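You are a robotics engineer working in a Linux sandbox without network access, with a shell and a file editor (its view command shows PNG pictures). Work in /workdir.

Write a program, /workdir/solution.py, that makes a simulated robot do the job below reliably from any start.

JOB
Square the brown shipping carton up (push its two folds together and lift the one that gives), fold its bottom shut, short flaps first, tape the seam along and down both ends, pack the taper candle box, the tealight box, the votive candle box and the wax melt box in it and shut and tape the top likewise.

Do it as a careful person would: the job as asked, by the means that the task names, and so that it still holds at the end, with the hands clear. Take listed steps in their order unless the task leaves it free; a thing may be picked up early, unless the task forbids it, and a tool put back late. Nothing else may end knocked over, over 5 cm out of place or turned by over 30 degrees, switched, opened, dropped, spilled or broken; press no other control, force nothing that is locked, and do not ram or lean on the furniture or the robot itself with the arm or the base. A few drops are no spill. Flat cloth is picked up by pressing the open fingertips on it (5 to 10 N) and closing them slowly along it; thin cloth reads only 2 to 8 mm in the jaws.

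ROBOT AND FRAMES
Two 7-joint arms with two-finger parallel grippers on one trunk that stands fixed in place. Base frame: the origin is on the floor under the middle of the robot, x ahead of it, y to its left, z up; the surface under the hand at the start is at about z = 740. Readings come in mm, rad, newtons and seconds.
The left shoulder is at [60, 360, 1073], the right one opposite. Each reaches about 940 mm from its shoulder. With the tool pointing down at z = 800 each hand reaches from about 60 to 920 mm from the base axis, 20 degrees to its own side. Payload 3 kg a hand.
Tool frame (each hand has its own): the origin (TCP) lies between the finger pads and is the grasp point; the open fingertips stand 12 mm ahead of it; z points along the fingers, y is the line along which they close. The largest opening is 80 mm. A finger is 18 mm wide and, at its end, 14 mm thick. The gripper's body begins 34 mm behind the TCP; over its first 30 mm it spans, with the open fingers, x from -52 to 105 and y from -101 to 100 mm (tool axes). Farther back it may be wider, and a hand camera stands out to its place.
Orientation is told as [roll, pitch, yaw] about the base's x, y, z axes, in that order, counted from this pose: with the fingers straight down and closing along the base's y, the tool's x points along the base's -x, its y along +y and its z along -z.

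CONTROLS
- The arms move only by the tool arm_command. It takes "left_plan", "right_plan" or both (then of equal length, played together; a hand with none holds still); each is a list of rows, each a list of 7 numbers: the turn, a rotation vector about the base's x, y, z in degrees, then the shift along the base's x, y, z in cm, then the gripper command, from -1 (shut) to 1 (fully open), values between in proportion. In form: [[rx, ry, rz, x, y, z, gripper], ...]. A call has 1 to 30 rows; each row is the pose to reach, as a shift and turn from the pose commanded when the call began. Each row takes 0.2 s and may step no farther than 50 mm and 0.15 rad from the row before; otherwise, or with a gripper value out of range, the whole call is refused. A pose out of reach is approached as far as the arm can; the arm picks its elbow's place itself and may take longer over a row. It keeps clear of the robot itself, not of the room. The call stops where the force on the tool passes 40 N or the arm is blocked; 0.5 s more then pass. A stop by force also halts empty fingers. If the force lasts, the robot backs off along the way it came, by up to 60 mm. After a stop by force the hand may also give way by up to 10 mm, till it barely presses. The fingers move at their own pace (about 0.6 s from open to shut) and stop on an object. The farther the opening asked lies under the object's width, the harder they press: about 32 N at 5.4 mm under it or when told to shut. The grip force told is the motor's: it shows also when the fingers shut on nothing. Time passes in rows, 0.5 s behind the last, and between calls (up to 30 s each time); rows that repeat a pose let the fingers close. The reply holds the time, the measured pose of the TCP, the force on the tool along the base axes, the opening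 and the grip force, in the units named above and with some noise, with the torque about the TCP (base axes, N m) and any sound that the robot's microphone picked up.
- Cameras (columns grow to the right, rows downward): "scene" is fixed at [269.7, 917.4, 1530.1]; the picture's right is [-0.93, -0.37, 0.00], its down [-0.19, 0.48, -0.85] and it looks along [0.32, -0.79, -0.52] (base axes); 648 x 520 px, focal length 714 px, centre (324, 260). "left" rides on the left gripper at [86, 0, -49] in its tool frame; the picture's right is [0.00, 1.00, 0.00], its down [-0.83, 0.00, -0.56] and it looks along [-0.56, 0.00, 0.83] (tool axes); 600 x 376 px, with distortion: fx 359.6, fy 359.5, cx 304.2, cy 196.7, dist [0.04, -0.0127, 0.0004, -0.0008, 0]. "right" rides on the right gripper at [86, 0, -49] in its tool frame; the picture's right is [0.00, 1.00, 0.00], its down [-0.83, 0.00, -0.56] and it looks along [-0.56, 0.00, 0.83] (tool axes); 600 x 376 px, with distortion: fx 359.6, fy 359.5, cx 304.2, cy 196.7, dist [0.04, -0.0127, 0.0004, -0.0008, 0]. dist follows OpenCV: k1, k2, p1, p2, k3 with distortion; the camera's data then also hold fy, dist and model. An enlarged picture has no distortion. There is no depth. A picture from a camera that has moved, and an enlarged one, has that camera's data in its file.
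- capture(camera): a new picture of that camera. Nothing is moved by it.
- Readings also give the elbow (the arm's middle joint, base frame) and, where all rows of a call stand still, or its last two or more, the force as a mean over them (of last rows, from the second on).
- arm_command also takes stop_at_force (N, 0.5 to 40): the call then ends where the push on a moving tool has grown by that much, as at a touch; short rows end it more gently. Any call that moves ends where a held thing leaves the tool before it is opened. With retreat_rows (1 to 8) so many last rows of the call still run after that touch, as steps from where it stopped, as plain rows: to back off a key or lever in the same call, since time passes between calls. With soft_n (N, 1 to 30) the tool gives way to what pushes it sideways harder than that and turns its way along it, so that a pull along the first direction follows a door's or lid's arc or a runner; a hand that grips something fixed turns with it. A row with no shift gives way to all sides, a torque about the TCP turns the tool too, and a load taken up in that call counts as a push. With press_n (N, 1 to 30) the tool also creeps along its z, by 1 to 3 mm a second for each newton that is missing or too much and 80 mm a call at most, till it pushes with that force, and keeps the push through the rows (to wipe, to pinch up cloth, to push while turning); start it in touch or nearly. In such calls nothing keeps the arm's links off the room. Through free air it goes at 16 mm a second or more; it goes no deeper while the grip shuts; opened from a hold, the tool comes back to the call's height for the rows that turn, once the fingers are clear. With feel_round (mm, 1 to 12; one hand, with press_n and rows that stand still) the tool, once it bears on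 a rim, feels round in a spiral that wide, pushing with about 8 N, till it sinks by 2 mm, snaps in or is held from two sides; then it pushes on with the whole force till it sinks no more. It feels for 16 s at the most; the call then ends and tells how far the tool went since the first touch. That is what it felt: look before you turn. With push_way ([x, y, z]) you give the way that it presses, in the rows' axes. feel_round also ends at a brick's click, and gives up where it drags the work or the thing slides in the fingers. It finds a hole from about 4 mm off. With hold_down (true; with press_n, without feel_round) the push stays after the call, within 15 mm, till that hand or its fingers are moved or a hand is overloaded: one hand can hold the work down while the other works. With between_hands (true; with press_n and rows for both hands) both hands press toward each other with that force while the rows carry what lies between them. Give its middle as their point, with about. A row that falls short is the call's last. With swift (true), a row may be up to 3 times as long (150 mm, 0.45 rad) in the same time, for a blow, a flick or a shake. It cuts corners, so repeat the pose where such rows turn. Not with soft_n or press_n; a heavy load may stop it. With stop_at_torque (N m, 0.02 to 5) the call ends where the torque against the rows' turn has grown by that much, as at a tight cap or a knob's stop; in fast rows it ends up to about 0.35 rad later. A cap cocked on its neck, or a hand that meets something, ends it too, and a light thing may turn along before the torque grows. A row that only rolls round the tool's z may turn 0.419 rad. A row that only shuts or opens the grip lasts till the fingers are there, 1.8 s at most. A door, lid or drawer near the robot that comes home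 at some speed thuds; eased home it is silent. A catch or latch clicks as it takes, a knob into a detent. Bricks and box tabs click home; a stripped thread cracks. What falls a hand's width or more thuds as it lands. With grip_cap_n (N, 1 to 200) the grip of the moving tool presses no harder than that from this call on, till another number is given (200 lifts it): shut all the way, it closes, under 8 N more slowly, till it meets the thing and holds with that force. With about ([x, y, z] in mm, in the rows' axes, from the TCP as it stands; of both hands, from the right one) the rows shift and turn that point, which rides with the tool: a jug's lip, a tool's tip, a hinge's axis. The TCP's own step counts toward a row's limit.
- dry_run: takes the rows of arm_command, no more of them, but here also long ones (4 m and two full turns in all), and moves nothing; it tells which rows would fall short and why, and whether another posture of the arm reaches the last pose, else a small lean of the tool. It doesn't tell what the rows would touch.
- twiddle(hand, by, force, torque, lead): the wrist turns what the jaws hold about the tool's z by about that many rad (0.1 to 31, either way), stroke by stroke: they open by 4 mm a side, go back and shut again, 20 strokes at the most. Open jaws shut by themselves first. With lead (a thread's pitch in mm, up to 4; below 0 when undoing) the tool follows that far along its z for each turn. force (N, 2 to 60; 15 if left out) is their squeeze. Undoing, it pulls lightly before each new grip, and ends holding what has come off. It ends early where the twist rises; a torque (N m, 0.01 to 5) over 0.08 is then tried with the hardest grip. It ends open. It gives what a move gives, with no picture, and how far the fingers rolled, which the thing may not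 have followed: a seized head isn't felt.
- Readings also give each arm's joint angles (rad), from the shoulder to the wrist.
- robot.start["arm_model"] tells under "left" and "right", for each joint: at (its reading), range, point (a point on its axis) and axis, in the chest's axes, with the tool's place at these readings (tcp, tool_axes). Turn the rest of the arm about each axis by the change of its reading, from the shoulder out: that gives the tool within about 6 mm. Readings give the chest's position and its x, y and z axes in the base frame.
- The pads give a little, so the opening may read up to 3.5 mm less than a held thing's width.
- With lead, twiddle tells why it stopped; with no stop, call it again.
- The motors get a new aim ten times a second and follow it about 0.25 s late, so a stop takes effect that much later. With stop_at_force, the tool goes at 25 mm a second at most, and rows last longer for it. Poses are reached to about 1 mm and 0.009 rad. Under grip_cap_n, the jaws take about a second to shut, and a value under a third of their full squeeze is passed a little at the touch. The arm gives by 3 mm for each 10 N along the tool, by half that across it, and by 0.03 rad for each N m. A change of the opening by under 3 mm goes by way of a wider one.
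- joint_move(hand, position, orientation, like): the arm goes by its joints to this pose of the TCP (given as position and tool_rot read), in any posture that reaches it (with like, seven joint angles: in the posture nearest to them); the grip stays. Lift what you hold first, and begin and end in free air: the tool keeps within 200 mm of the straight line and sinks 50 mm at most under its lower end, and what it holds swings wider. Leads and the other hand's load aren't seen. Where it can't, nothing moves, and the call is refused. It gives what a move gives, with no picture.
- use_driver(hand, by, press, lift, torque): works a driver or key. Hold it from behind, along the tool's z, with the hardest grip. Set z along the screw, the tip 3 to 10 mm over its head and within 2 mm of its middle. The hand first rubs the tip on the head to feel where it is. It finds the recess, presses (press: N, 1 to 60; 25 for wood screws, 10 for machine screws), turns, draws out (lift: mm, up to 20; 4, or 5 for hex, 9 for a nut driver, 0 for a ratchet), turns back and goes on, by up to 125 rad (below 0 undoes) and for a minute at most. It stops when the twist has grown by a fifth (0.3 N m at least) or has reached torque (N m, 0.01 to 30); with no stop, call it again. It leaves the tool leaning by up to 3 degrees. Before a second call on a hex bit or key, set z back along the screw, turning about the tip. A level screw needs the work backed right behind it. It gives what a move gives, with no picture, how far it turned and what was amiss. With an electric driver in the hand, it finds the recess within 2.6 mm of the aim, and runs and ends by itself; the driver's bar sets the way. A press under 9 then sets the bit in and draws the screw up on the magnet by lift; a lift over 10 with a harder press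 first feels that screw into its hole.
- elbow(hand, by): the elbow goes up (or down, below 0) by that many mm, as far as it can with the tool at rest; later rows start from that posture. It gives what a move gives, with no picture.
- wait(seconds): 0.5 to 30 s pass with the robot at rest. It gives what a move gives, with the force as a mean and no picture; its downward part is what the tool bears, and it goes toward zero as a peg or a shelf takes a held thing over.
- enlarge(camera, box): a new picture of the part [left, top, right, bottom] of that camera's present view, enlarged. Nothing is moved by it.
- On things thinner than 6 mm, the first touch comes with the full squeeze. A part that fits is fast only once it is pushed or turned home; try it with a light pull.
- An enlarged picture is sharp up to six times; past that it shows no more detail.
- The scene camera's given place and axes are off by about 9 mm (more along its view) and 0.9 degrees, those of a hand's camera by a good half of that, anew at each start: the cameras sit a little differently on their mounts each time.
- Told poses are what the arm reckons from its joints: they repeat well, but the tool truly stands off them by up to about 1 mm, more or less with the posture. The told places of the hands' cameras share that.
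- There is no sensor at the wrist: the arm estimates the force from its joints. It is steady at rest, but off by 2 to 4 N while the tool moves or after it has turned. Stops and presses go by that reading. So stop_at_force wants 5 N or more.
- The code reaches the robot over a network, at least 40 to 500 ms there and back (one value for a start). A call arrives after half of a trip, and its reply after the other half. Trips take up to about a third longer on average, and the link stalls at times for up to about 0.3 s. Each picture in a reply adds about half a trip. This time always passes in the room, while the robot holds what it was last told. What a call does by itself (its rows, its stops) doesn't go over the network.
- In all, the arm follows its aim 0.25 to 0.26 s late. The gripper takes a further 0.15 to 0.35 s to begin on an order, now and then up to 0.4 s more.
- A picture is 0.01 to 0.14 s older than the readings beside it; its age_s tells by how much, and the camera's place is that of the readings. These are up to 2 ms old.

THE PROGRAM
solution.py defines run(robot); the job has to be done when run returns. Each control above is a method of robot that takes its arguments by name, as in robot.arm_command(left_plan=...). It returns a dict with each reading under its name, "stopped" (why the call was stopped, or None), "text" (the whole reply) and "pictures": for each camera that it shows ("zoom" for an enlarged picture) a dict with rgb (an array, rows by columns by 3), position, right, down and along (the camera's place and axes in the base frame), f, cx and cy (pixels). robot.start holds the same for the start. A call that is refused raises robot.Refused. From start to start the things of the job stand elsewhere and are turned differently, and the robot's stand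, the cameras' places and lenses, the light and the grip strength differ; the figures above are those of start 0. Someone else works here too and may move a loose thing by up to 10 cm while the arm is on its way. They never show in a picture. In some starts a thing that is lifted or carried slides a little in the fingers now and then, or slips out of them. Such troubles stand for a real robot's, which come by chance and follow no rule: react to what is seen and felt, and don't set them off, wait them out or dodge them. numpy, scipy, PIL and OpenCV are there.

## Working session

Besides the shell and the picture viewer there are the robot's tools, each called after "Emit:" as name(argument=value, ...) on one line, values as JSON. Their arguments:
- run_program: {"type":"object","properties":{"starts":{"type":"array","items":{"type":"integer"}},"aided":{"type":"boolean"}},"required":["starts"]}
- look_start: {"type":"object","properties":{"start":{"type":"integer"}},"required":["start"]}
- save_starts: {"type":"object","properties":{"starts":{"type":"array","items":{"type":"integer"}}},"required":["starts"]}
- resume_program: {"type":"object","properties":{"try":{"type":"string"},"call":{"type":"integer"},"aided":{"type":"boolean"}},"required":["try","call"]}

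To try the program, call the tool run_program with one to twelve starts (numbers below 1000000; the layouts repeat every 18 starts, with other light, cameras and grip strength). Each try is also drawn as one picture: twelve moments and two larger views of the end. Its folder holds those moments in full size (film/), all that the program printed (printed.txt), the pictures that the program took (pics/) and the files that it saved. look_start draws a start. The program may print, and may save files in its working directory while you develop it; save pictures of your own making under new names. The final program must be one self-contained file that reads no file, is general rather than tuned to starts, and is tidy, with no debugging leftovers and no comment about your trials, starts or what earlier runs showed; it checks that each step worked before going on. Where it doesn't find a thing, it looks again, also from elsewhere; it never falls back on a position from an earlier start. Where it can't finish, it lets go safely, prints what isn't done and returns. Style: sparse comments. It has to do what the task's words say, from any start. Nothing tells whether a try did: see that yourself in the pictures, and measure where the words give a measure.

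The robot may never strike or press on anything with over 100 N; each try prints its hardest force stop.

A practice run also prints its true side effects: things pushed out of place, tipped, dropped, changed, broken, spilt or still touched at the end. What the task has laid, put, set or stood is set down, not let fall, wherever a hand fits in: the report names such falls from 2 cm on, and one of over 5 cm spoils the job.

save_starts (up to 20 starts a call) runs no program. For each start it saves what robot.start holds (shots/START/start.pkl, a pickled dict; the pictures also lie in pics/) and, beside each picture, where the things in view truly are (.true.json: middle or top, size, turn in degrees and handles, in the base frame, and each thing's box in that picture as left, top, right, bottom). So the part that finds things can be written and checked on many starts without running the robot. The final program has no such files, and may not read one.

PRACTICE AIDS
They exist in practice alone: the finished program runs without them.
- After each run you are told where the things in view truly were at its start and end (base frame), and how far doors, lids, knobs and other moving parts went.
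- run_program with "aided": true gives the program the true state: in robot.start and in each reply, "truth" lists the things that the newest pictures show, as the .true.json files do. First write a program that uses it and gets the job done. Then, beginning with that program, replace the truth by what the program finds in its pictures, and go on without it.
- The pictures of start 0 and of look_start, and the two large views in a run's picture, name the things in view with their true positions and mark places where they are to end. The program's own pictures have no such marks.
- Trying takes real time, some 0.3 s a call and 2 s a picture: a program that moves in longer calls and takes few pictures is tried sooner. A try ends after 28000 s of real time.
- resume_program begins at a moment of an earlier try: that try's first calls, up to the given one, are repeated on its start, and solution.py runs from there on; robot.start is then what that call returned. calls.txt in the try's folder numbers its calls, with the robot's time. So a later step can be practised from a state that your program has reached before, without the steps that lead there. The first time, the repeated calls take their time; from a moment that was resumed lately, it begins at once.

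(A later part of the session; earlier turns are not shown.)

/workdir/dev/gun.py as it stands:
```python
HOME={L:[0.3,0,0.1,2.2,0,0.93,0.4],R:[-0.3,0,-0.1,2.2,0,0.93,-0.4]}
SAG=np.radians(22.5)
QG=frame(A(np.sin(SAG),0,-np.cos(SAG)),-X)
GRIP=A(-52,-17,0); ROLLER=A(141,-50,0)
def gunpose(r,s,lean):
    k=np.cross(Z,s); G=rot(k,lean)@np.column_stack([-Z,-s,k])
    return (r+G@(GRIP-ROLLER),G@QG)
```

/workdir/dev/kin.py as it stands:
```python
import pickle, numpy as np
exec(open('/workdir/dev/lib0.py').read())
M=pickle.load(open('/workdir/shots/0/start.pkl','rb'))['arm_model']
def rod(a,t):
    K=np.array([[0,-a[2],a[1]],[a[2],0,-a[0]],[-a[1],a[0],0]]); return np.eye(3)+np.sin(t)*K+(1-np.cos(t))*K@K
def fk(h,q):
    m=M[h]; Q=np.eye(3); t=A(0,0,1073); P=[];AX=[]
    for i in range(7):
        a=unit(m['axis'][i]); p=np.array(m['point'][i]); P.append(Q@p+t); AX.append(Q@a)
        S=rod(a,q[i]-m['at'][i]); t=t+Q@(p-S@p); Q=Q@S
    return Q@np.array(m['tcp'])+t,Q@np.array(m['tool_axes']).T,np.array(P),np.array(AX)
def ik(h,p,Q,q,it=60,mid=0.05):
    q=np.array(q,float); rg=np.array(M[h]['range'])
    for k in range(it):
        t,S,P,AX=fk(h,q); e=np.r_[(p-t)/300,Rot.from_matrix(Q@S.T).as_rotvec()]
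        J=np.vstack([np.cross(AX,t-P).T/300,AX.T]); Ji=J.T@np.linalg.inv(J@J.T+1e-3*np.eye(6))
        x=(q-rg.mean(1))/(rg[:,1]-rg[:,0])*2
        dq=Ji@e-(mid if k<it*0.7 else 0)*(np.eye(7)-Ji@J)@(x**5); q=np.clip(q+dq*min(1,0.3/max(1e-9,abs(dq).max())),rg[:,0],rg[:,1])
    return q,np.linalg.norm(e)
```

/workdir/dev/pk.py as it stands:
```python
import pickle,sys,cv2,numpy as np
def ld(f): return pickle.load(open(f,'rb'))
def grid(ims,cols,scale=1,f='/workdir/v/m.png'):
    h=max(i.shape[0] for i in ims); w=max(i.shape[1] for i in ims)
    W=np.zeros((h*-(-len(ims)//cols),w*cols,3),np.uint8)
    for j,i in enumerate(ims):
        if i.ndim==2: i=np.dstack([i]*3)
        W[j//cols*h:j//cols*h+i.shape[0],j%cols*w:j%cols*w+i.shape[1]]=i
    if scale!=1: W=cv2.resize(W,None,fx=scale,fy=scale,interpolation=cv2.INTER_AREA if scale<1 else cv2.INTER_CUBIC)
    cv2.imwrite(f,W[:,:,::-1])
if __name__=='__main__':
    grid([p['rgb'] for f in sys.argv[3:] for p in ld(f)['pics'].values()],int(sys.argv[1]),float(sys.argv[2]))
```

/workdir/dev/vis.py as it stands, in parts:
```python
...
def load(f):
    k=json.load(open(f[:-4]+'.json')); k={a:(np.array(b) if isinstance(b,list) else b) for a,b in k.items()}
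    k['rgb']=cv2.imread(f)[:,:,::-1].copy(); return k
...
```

```bash
cd /workdir && cat lg; ./lg 060 4 286 319 l | cut -c1-170; echo; for s in 13 14 16; do grep -n "turning it over\|packing the taper" runs/060_start$s/dbg.txt; done; cat dev/kin2.py
```

```text
#!/bin/bash
# lg run start from to [hand]
awk -v a=$3 -v b=$4 -v h="${5:-lr}" '$1>=a && $1<=b && index(h,$2) {k=$2$3$4$5; if(k!=p[$2])print; p[$2]=k}' /workdir/runs/$1_start$2/log.txt | sed 's/\.0,/,/g; s/\.0\]/]/g; s/, / /g' | cut -d']' -f1-${F:-6}
286 l [318 146 1224] [-0 -0.07 -0.61] [-2.3 2.9 -1.5] [0.38 -0.77 0.22 2.36 0.16 1.47 -0.08] [-97 403 1356] 40.0
291 l [441 162 1042] [0 -0.52 -1.23] [-4.3 1.7 -1.6] [0.72 -0.49 -0.32 2.74 0.45 0.54 -1.18] [18 431 1389] 79.9
292 l [440 162 1042] [0 -0.52 -1.23] [-4.2 1.8 -1.4] [0.72 -0.49 -0.32 2.74 0.45 0.54 -1.17] [18 431 1389] 79.9
295 l [446 143 865] [0 -1.08 -1.23] [-4.6 2.8 -2] [2.04 -0.72 -1.81 2.6 1.96 0.32 -3.15] [233 523 1297] 79.9
296 l [447 144 865] [0 -1.08 -1.23] [-4.7 2.4 -2] [2.05 -0.72 -1.81 2.6 1.95 0.32 -3.15] [234 522 1297] 79.9
297 l [454 125 865] [0 -1.08 -1.23] [-5.1 3.5 -0.2] [2.13 -0.71 -1.85 2.56 2.02 0.33 -3.18] [246 506 1298] 79.9
299 l [454 124 865] [0 -1.08 -1.23] [-6.2 10.5 -0.3] [2.14 -0.71 -1.85 2.56 2.03 0.33 -3.18] [247 505 1298] 79.9
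301 l [455 121 980] [-1.56 0.21 0.34] [-1.8 9.6 -0.9] [1.74 -1.2 -1.6 2.67 1.75 0.33 -1.39] [192 637 1185] 79.9
302 l [454 124 829] [0 1.22 1.92] [-1.4 8.3 1.9] [2.05 -1.16 -1.92 2.48 1.99 0.2 -0.39] [269 590 1173] 79.9
304 l [454 123 828] [0 1.22 1.92] [-1.3 7.5 1.2] [2.06 -1.16 -1.93 2.48 1.99 0.2 -0.39] [269 590 1173] 79.9
305 l [454 124 827] [0 1.22 1.91] [-1.6 6.8 0.8] [2.06 -1.16 -1.93 2.48 1.98 0.2 -0.38] [269 590 1172] 79.9
306 l [454 124 826] [0 1.22 1.91] [-1.7 6.5 0.8] [2.06 -1.16 -1.93 2.48 1.98 0.2 -0.39] [270 590 1172] 79.9
307 l [454 124 825] [0 1.22 1.92] [-0.9 6.5 0.9] [2.06 -1.16 -1.94 2.48 1.99 0.21 -0.39] [270 590 1172] 79.9
308 l [454 123 823] [0 1.22 1.92] [-0.8 6.2 1.9] [2.07 -1.16 -1.94 2.48 1.99 0.21 -0.39] [271 589 1171] 79.9
309 l [454 124 822] [0 1.22 1.91] [-2.3 6.5 2.3] [2.06 -1.17 -1.94 2.47 1.98 0.21 -0.39] [271 590 1170] 79.9
310 l [454 124 821] [0 1.22 1.91] [-2.6 7.5 1.6] [2.07 -1.17 -1.95 2.47 1.98 0.21 -0.39] [272 589 1169] 79.9
311 l [454 124 820] [0 1.22 1.91] [-1.9 7.6 1.8] [2.07 -1.17 -1.95 2.47 1.98 0.21 -0.39] [272 589 1169] 79.9
312 l [454 124 819] [0 1.22 1.91] [-2.1 8.1 2.3] [2.07 -1.17 -1.95 2.47 1.98 0.21 -0.39] [272 589 1169] 79.9
313 l [454 123 819] [-0.01 1.22 1.9] [-1.5 7.7 1.9] [2.07 -1.16 -1.96 2.47 1.98 0.22 -0.4] [273 588 1170] 79.9
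314 l [454 124 817] [-0.01 1.22 1.9] [-1 7.3 2.3] [2.08 -1.16 -1.96 2.47 1.98 0.22 -0.4] [273 588 1169] 79.9
316 l [447 143 818] [0 1.22 1.92] [2.2 -3 1.5] [1.99 -1.2 -1.94 2.51 1.89 0.18 -0.35] [254 608 1161] 79.9
317 l [423 209 1010] [-0 0.7 1.91] [2 -2.2 -0.1] [1.72 -0.86 -1.26 2.42 2.56 -0.57 -0.44] [170 570 1298] 79.9
318 l [423 210 1014] [-0.04 0.66 1.83] [0 -2.2 0.6] [1.7 -0.71 -1.33 2.35 2.85 -0.57 -0.8] [164 539 1325] 79.9

60:326 == turning it over t 694
65:371 == packing the taper candle box t 776
49:285 == turning it over t 558
54:333 == packing the taper candle box t 635
49:280 == turning it over t 579
54:329 == packing the taper candle box t 664
exec(open('/workdir/dev/kin.py').read()); exec(open('/workdir/dev/gun.py').read())
RG=np.array(M[L]['range'])
def fkN(h,q):
    m=M[h]; n=len(q); Q=np.tile(np.eye(3),(n,1,1)); t=np.tile(A(0,0,1073),(n,1)); P=[];AX=[]
    for i in range(7):
        a=unit(m['axis'][i]); p=np.array(m['point'][i]); P.append(Q@p+t); AX.append(Q@a)
        K=np.array([[0,-a[2],a[1]],[a[2],0,-a[0]],[-a[1],a[0],0]]); th=(q[:,i]-m['at'][i])[:,None,None]
        S=np.eye(3)+np.sin(th)*K+(1-np.cos(th))*(K@K); t=t+np.einsum('nij,nj->ni',Q,p-S@p); Q=Q@S
    return Q@np.array(m['tcp'])+t,Q@np.array(m['tool_axes']).T,np.stack(P,1),np.stack(AX,1)
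def allik(h,p,Q,n=150):
    q=np.random.default_rng(0).uniform(RG[:,0],RG[:,1],(n,7)); q[:,3]=2.2; q[:,0]*=.6; q[:,2]*=.6
    for k in range(45):
        t,S,P,AX=fkN(h,q); e=np.c_[(p-t)/300,Rot.from_matrix(Q@S.transpose(0,2,1)).as_rotvec()]
        J=np.concatenate([np.cross(AX,t[:,None]-P)/300,AX],2).transpose(0,2,1)
        dq=(J.transpose(0,2,1)@np.linalg.solve(J@J.transpose(0,2,1)+1e-3*np.eye(6),e[...,None]))[...,0]
        q=np.clip(q+dq*np.minimum(1,.5/(abs(dq).max(1,keepdims=True)+1e-9)),RG[:,0],RG[:,1])
    ok=(np.linalg.norm(e,axis=1)<.005)&(P[:,3,2]>860)&(P[:,3,1]*(1 if h==L else -1)>200)
    m=np.minimum(q-RG[:,0],RG[:,1]-q); m[:,3]=np.minimum(m[:,3],q[:,3]-.6)
    o=np.argsort(-m.min(1)); o=o[ok[o]]
    return q[o],m[o],P[o,3]
def tell(h,p,Q):
    q,m,E=allik(h,p,Q)
    if not len(q): return ' -- '
    return f'{m[0].min():.2f}j{m[0].argmin()+1} q5={q[0,4]:.1f} q6={q[0,5]:.1f} E{E[0,2]:.0f}'
```

```bash
cd /workdir && ./lg 060 13 84 94 | cut -c1-170; ls runs/060_start13/ runs/060_start13/pics | head -150 | tr '\n' ' '
```

```text
84 l [629 184 752] [-0 -0.08 -1.57] [0.8 10.3 5] [0.25 0.68 0.04 2.01 0.13 0.43 -1.4] [313 291 1267] 40.3
84 r [631 -195 796] [0.1 -0 0] [-2.6 -8.4 0.3] [0.47 0.58 -0.19 2.04 0.4 0.52 -0.03] [283 -265 1292] 80.0
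85 r [631 -187 819] [0.1 -0 0] [-2.2 -5.9 -0.7] [0.49 0.54 -0.2 2.05 0.37 0.56 0] [272 -266 1303] 80.0
86 l [629 184 753] [-0 -0.12 -1.57] [0.9 8.9 6.2] [0.21 0.68 0.08 2.02 0.16 0.42 -1.44] [315 298 1267] 40.0
86 r [631 -177 841] [0.1 -0 0] [-2.6 -6.9 -0.8] [0.51 0.5 -0.22 2.05 0.35 0.6 0.04] [261 -267 1313] 80.0
87 l [629 204 755] [0 -0.48 -1.56] [1.6 0.4 3.8] [-0.26 0.74 0.47 2.05 0.45 0.39 -1.9] [328 393 1256] 40.0
87 r [630 -33 928] [0.03 0 0] [-1.9 -3 2.2] [0.74 0.49 -0.25 1.78 0.19 0.87 0.39] [236 -227 1314] 80.0
88 l [629 206 755] [0 -0.48 -1.57] [4.5 0.2 5] [-0.26 0.74 0.47 2.05 0.45 0.4 -1.9] [328 394 1256] 40.0
88 r [630 -27 928] [0.02 -0 0] [-2.4 -4.5 3.4] [0.75 0.5 -0.26 1.77 0.18 0.88 0.41] [236 -224 1312] 80.0
89 l [629 207 755] [0 -0.48 -1.57] [4.1 1.6 3.1] [-0.26 0.74 0.47 2.05 0.45 0.4 -1.9] [328 394 1256] 40.0
89 r [630 -26 928] [0.03 -0 0] [-3.4 -5.3 8.4] [0.75 0.5 -0.25 1.77 0.18 0.88 0.4] [236 -224 1312] 80.0
90 r [630 -25 928] [0.03 -0 0.01] [-4.6 -3.8 12.5] [0.75 0.5 -0.25 1.77 0.19 0.88 0.4] [236 -224 1312] 80.0
91 r [630 -26 928] [0.03 -0 0.01] [-4.7 -4.2 13.4] [0.75 0.5 -0.25 1.77 0.19 0.87 0.4] [236 -224 1312] 80.0
92 l [628 220 755] [0 -0.47 -1.57] [3.6 3.2 -0.7] [-0.29 0.73 0.46 2.06 0.44 0.4 -1.91] [326 400 1259] 40.0
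92 r [630 -26 927] [0.03 -0 0.01] [-1.6 -1.1 0.3] [0.75 0.5 -0.25 1.78 0.19 0.87 0.4] [236 -224 1312] 80.0
93 r [630 -26 1027] [0.03 -0 0.01] [-2.4 0.3 -1.1] [0.75 0.38 -0.26 1.69 0.14 1.07 0.44] [214 -245 1337] 80.0
94 r [630 -26 1020] [0.02 0 0.01] [-2.2 -1.5 0.2] [0.75 0.39 -0.26 1.68 0.13 1.07 0.44] [217 -243 1335] 80.0
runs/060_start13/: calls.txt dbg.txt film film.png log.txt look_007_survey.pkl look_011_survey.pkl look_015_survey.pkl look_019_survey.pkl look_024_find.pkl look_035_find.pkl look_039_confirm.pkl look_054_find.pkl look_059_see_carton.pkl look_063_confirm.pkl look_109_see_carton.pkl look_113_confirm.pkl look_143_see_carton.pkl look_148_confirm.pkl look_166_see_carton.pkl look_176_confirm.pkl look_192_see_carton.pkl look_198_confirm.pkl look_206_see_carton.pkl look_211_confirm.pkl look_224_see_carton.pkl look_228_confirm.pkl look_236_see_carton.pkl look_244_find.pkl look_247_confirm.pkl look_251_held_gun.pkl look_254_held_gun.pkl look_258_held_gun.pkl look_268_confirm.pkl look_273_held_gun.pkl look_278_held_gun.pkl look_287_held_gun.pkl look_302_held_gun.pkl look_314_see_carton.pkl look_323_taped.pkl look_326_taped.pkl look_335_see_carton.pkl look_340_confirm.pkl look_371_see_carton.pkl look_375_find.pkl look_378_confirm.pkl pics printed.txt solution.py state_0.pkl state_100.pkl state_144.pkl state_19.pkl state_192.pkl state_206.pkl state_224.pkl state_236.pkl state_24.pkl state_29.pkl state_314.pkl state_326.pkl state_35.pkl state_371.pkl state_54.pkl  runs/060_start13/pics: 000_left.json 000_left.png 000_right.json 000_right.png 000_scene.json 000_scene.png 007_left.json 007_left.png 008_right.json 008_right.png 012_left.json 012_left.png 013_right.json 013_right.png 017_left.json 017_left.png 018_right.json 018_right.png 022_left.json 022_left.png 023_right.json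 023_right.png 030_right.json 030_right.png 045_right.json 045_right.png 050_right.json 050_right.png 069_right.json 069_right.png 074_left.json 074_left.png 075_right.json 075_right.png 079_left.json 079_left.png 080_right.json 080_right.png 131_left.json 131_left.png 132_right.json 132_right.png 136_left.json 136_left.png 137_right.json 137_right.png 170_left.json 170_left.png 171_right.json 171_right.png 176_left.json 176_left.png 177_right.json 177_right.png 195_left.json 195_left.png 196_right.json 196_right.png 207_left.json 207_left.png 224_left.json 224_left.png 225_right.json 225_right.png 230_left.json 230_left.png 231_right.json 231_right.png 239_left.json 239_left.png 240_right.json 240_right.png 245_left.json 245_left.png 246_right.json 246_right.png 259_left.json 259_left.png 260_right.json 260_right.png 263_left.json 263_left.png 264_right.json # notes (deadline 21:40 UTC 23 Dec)
```

```bash
cd /workdir && grep -n "" runs/060_start13/calls.txt | sed -n 108,116p | cut -c1-400; cat runs/060_start13/printed.txt | cut -c1-300; python3 - <<'E'
import pickle
d=pickle.load(open('runs/060_start13/look_059_see_carton.pkl','rb'))
for k,t in d['truth'].items(): print(k,{a:b for a,b in t.items() if a in('centre','yaw','size')})
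E
python3 dev/pk.py 2 1 runs/060_start13/look_063_confirm.pkl runs/060_start13/look_059_see_carton.pkl; ls runs/060_start13/film; ls runs/060_start13/pics | grep scene
```

```text
108:108 215.9 s capture
109:109 216.7 s capture
110:110 224.3 s arm_command
111:111 225.6 s wait
112:112 225.9 s capture
113:113 226.5 s capture
114:114 228.4 s arm_command
115:115 229.7 s wait
116:116 231.1 s arm_command
Bringing the boxes within reach: the tealight box is out of reach.
Squaring the carton: an arm was stopped or could not reach.
halted at call 378
C {'centre': [630.0, 55.0, 742.0], 'size': [240.0, 101.0, 4.0], 'yaw': -90.0}
taper candle box {'centre': [682.0, -387.0, 753.0], 'size': [170.0, 48.0, 26.0], 'yaw': -109.0}
C inside {'size': [228.0, 158.0], 'yaw': -90.0}
tealight box {'centre': [867.0, -99.0, 757.0], 'size': [122.0, 42.0, 35.0], 'yaw': 54.0}
votive candle box {'centre': [867.0, -241.0, 761.0], 'size': [96.0, 50.0, 42.0], 'yaw': 7.0}
wax melt box {'centre': [516.0, -333.0, 754.0], 'size': [84.0, 52.0, 28.0], 'yaw': 159.0}
C back top flap {'centre': [724.0, -115.0, 752.0]}
C right top flap {'centre': [720.0, -150.0, 745.0]}
C left bottom flap {'centre': [540.0, 90.0, 749.0]}
C front bottom flap {'centre': [536.0, 55.0, 742.0]}
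C back wall {'centre': [630.0, -115.0, 752.0]}
C right wall {'centre': [630.0, -150.0, 745.0]}
C left wall {'centre': [630.0, 90.0, 749.0]}
C back bottom flap {'centre': [536.0, -115.0, 752.0]}
C front top flap {'centre': [724.0, 55.0, 742.0]}
C left top flap {'centre': [720.0, 90.0, 749.0]}
carton leaflet {'centre': [1119.0, -30.0, 873.0], 'size': [420.0, 193.0, 265.0], 'yaw': -90.0}
00_0s.png
01_24s.png
02_73s.png
03_110s.png
04_143s.png
05_184s.png
06_236s.png
07_304s.png
08_387s.png
09_516s.png
10_647s.png
11_792s.png
000_scene.json
000_scene.png
```

View /workdir/runs/060_start13/film.png

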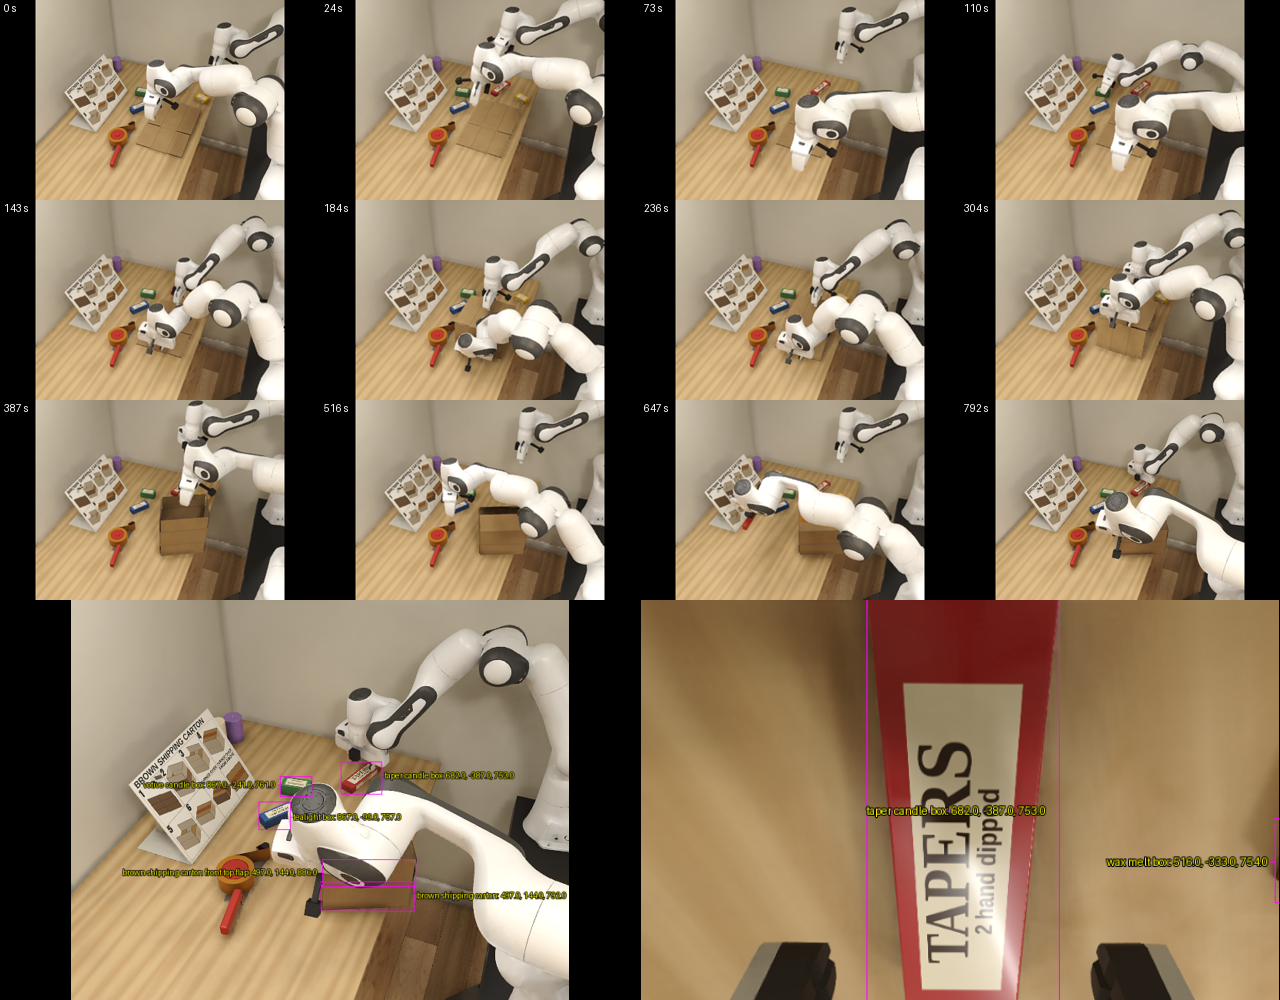

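```bash
cd /workdir && (./lg 060 13 337 369 l; echo; ./lg 060 14 295 331 l; echo; ./lg 060 16 290 327 l; echo; ./lg 060 16 290 327 r) | awk 'NF==0{print;next} {z=$5; gsub(/[][]/,"",z); if ((z-pz)^2>100) print; pz=z}' | cut -c1-150; cat dev/kin.py
```

```text
337 l [477 196 1042] [-0.01 -0.53 -1.15] [0.7 2.2 1] [0.47 -0.39 -0.17 2.67 0.62 0.59 -1.31] [25 393 1396] 80.0
341 l [484 179 865] [-0.01 -1.09 -1.15] [-0.2 2.9 1.5] [0.74 0.21 -0.55 2.63 2 1.01 -2.74] [189 302 1368] 80.0
346 l [495 158 981] [-1.57 0.21 0.43] [-5.1 6 -2.3] [0.58 0.05 -0.49 2.7 2.06 1.4 -1] [156 344 1385] 80.0
347 l [494 160 829] [0.01 1.22 2] [-5.9 4 -0.2] [0.68 0.41 -0.49 2.57 2.14 1.25 0.29] [235 269 1333] 80.0
365 l [457 242 1010] [0 0.69 2] [-2.9 -3.1 -0.6] [0.52 -0.46 -0.34 2.8 0.89 0.52 1.45] [12 420 1391] 80.0
366 l [450 258 1082] [-0.01 -0 0.87] [-2.8 -0.5 -0.7] [0.4 -0.46 -0.13 2.51 -0.07 1.08 1.19] [2 396 1392] 80.0
367 l [388 203 1125] [-0 -0.05 -0.23] [-1.6 2.4 0.2] [0.67 -0.66 -0.19 2.55 -0.13 1.19 0.34] [-32 453 1372] 80.0
368 l [366 184 1140] [-0 -0.07 -0.61] [-1.6 0.6 1] [0.78 -0.72 -0.21 2.55 -0.14 1.23 0.04] [-33 476 1364] 80.0

297 l [452 171 1042] [0 -0.52 -1.21] [0.3 1.6 -0.6] [0.64 -0.45 -0.26 2.72 0.52 0.56 -1.24] [19 417 1392] 80.0
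301 l [458 153 865] [-0 -1.08 -1.21] [-0.2 3.2 -0.4] [1.27 0.28 -1 2.68 2.06 1.12 -2.71] [165 256 1364] 80.0
309 l [467 133 978] [-1.57 0.21 0.36] [-6.6 19.2 -0.2] [1.07 0.03 -0.92 2.74 2.05 1.41 -1.01] [147 339 1387] 80.0
310 l [465 136 828] [0.01 1.22 1.94] [-5.1 18 0.9] [1.13 0.52 -0.84 2.63 2.22 1.43 0.36] [203 200 1319] 80.0
327 l [434 219 1010] [0 0.7 1.93] [-1.7 5.1 -0.7] [0.71 -0.55 -0.48 2.86 0.76 0.48 1.54] [8 455 1381] 80.0
328 l [428 234 1080] [0 -0 0.87] [-1.6 3.3 -2.1] [0.55 -0.5 -0.2 2.54 -0.11 1.1 1.29] [-1 417 1389] 80.0
329 l [357 176 1124] [-0 -0.05 -0.23] [-0.1 5.3 -0.3] [0.85 -0.72 -0.24 2.58 -0.19 1.22 0.5] [-22 484 1364] 80.0
330 l [332 156 1140] [0 -0.06 -0.61] [-0.4 4.5 -2.2] [0.96 -0.77 -0.25 2.58 -0.2 1.26 0.22] [-17 505 1355] 80.0

292 l [444 170 1042] [-0 -0.52 -1.21] [1.7 4.4 -0.6] [0.86 -0.52 -0.49 2.75 0.29 0.52 -1.06] [27 458 1383] 79.9
296 l [451 152 865] [-0 -1.08 -1.21] [1.5 3 -0.6] [1.86 -1.32 -1.83 2.82 0.43 -0.34 -2.04] [225 636 1129] 79.9
303 l [461 131 981] [-1.57 0.21 0.36] [-4.5 9.8 -0.2] [1.66 -1.74 -1.76 2.86 0.32 -0.21 -0.35] [168 661 1006] 79.9
304 l [460 133 829] [0 1.23 1.94] [-4.7 8.4 2.6] [1.87 -1.56 -2.02 2.74 0.16 -0.33 1.07] [223 641 1039] 79.9
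323 l [427 218 1011] [-0 0.7 1.93] [-0.9 0.9 3] [0.9 -0.66 -0.71 2.92 0.42 0.38 1.78] [12 508 1360] 79.9
324 l [421 234 1081] [0 -0 0.87] [0.1 4.1 1.5] [0.75 -0.56 -0.38 2.55 -0.22 1.13 1.4] [6 452 1382] 79.9
325 l [350 176 1125] [0 -0.05 -0.23] [2 3.2 1] [1.05 -0.78 -0.39 2.59 -0.31 1.26 0.62] [4 522 1351] 79.9
326 l [325 156 1140] [0 -0.07 -0.61] [1.9 4.1 -0.9] [1.17 -0.84 -0.4 2.58 -0.33 1.31 0.35] [18 543 1340] 79.9

292 r [545 -96 1041] [0.01 -0.52 1.93] [0 -0.3 -1.4] [0.26 0.06 0.09 2.11 0.6 1.06 -1.9] [155 -326 1384] 79.9
296 r [538 -77 865] [-0 -1.08 1.93] [-0.1 -0.5 -0.1] [0.17 0.51 0.09 2.07 1.18 1.18 -2.53] [282 -314 1308] 79.9
303 r [531 -58 980] [1.57 0.21 0.35] [6.5 -13.1 -2.2] [0.06 0.47 0.13 2.07 1.4 1.62 -0.75] [274 -337 1319] 79.9
304 r [532 -60 829] [-0.01 1.22 -1.22] [9.7 -13.1 0.1] [0.21 0.65 0.05 2.01 1.29 1.28 0.51] [310 -303 1275] 79.9
323 r [563 -143 1010] [0 0.7 -1.21] [5.9 -3.1 -2.5] [0.28 0.14 -0.07 2.11 0.78 1.15 1] [182 -331 1375] 79.9
324 r [568 -158 1081] [0.01 -0 -0.87] [5.6 -2.8 -0.5] [0.39 -0.01 -0.01 2.06 0 1.09 1.25] [133 -331 1390] 79.9
325 r [639 -102 1124] [0 -0.05 1.65] [0.3 0 -0.9] [0.3 0.23 0.12 1.64 0.03 1.26 -1.24] [202 -306 1362] 79.9
326 r [664 -81 1139] [-0 -0.08 2.53] [-0.9 -0.4 -0.8] [0.24 0.38 0.22 1.38 -0.02 1.43 -2.08] [243 -297 1336] 79.9
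import pickle, numpy as np
exec(open('/workdir/dev/lib0.py').read())
M=pickle.load(open('/workdir/shots/0/start.pkl','rb'))['arm_model']
def rod(a,t):
    K=np.array([[0,-a[2],a[1]],[a[2],0,-a[0]],[-a[1],a[0],0]]); return np.eye(3)+np.sin(t)*K+(1-np.cos(t))*K@K
def fk(h,q):
    m=M[h]; Q=np.eye(3); t=A(0,0,1073); P=[];AX=[]
    for i in range(7):
        a=unit(m['axis'][i]); p=np.array(m['point'][i]); P.append(Q@p+t); AX.append(Q@a)
        S=rod(a,q[i]-m['at'][i]); t=t+Q@(p-S@p); Q=Q@S
    return Q@np.array(m['tcp'])+t,Q@np.array(m['tool_axes']).T,np.array(P),np.array(AX)
def ik(h,p,Q,q,it=60,mid=0.05):
    q=np.array(q,float); rg=np.array(M[h]['range'])
    for k in range(it):
        t,S,P,AX=fk(h,q); e=np.r_[(p-t)/300,Rot.from_matrix(Q@S.T).as_rotvec()]
        J=np.vstack([np.cross(AX,t-P).T/300,AX.T]); Ji=J.T@np.linalg.inv(J@J.T+1e-3*np.eye(6))
        x=(q-rg.mean(1))/(rg[:,1]-rg[:,0])*2
        dq=Ji@e-(mid if k<it*0.7 else 0)*(np.eye(7)-Ji@J)@(x**5); q=np.clip(q+dq*min(1,0.3/max(1e-9,abs(dq).max())),rg[:,0],rg[:,1])
    return q,np.linalg.norm(e)
```

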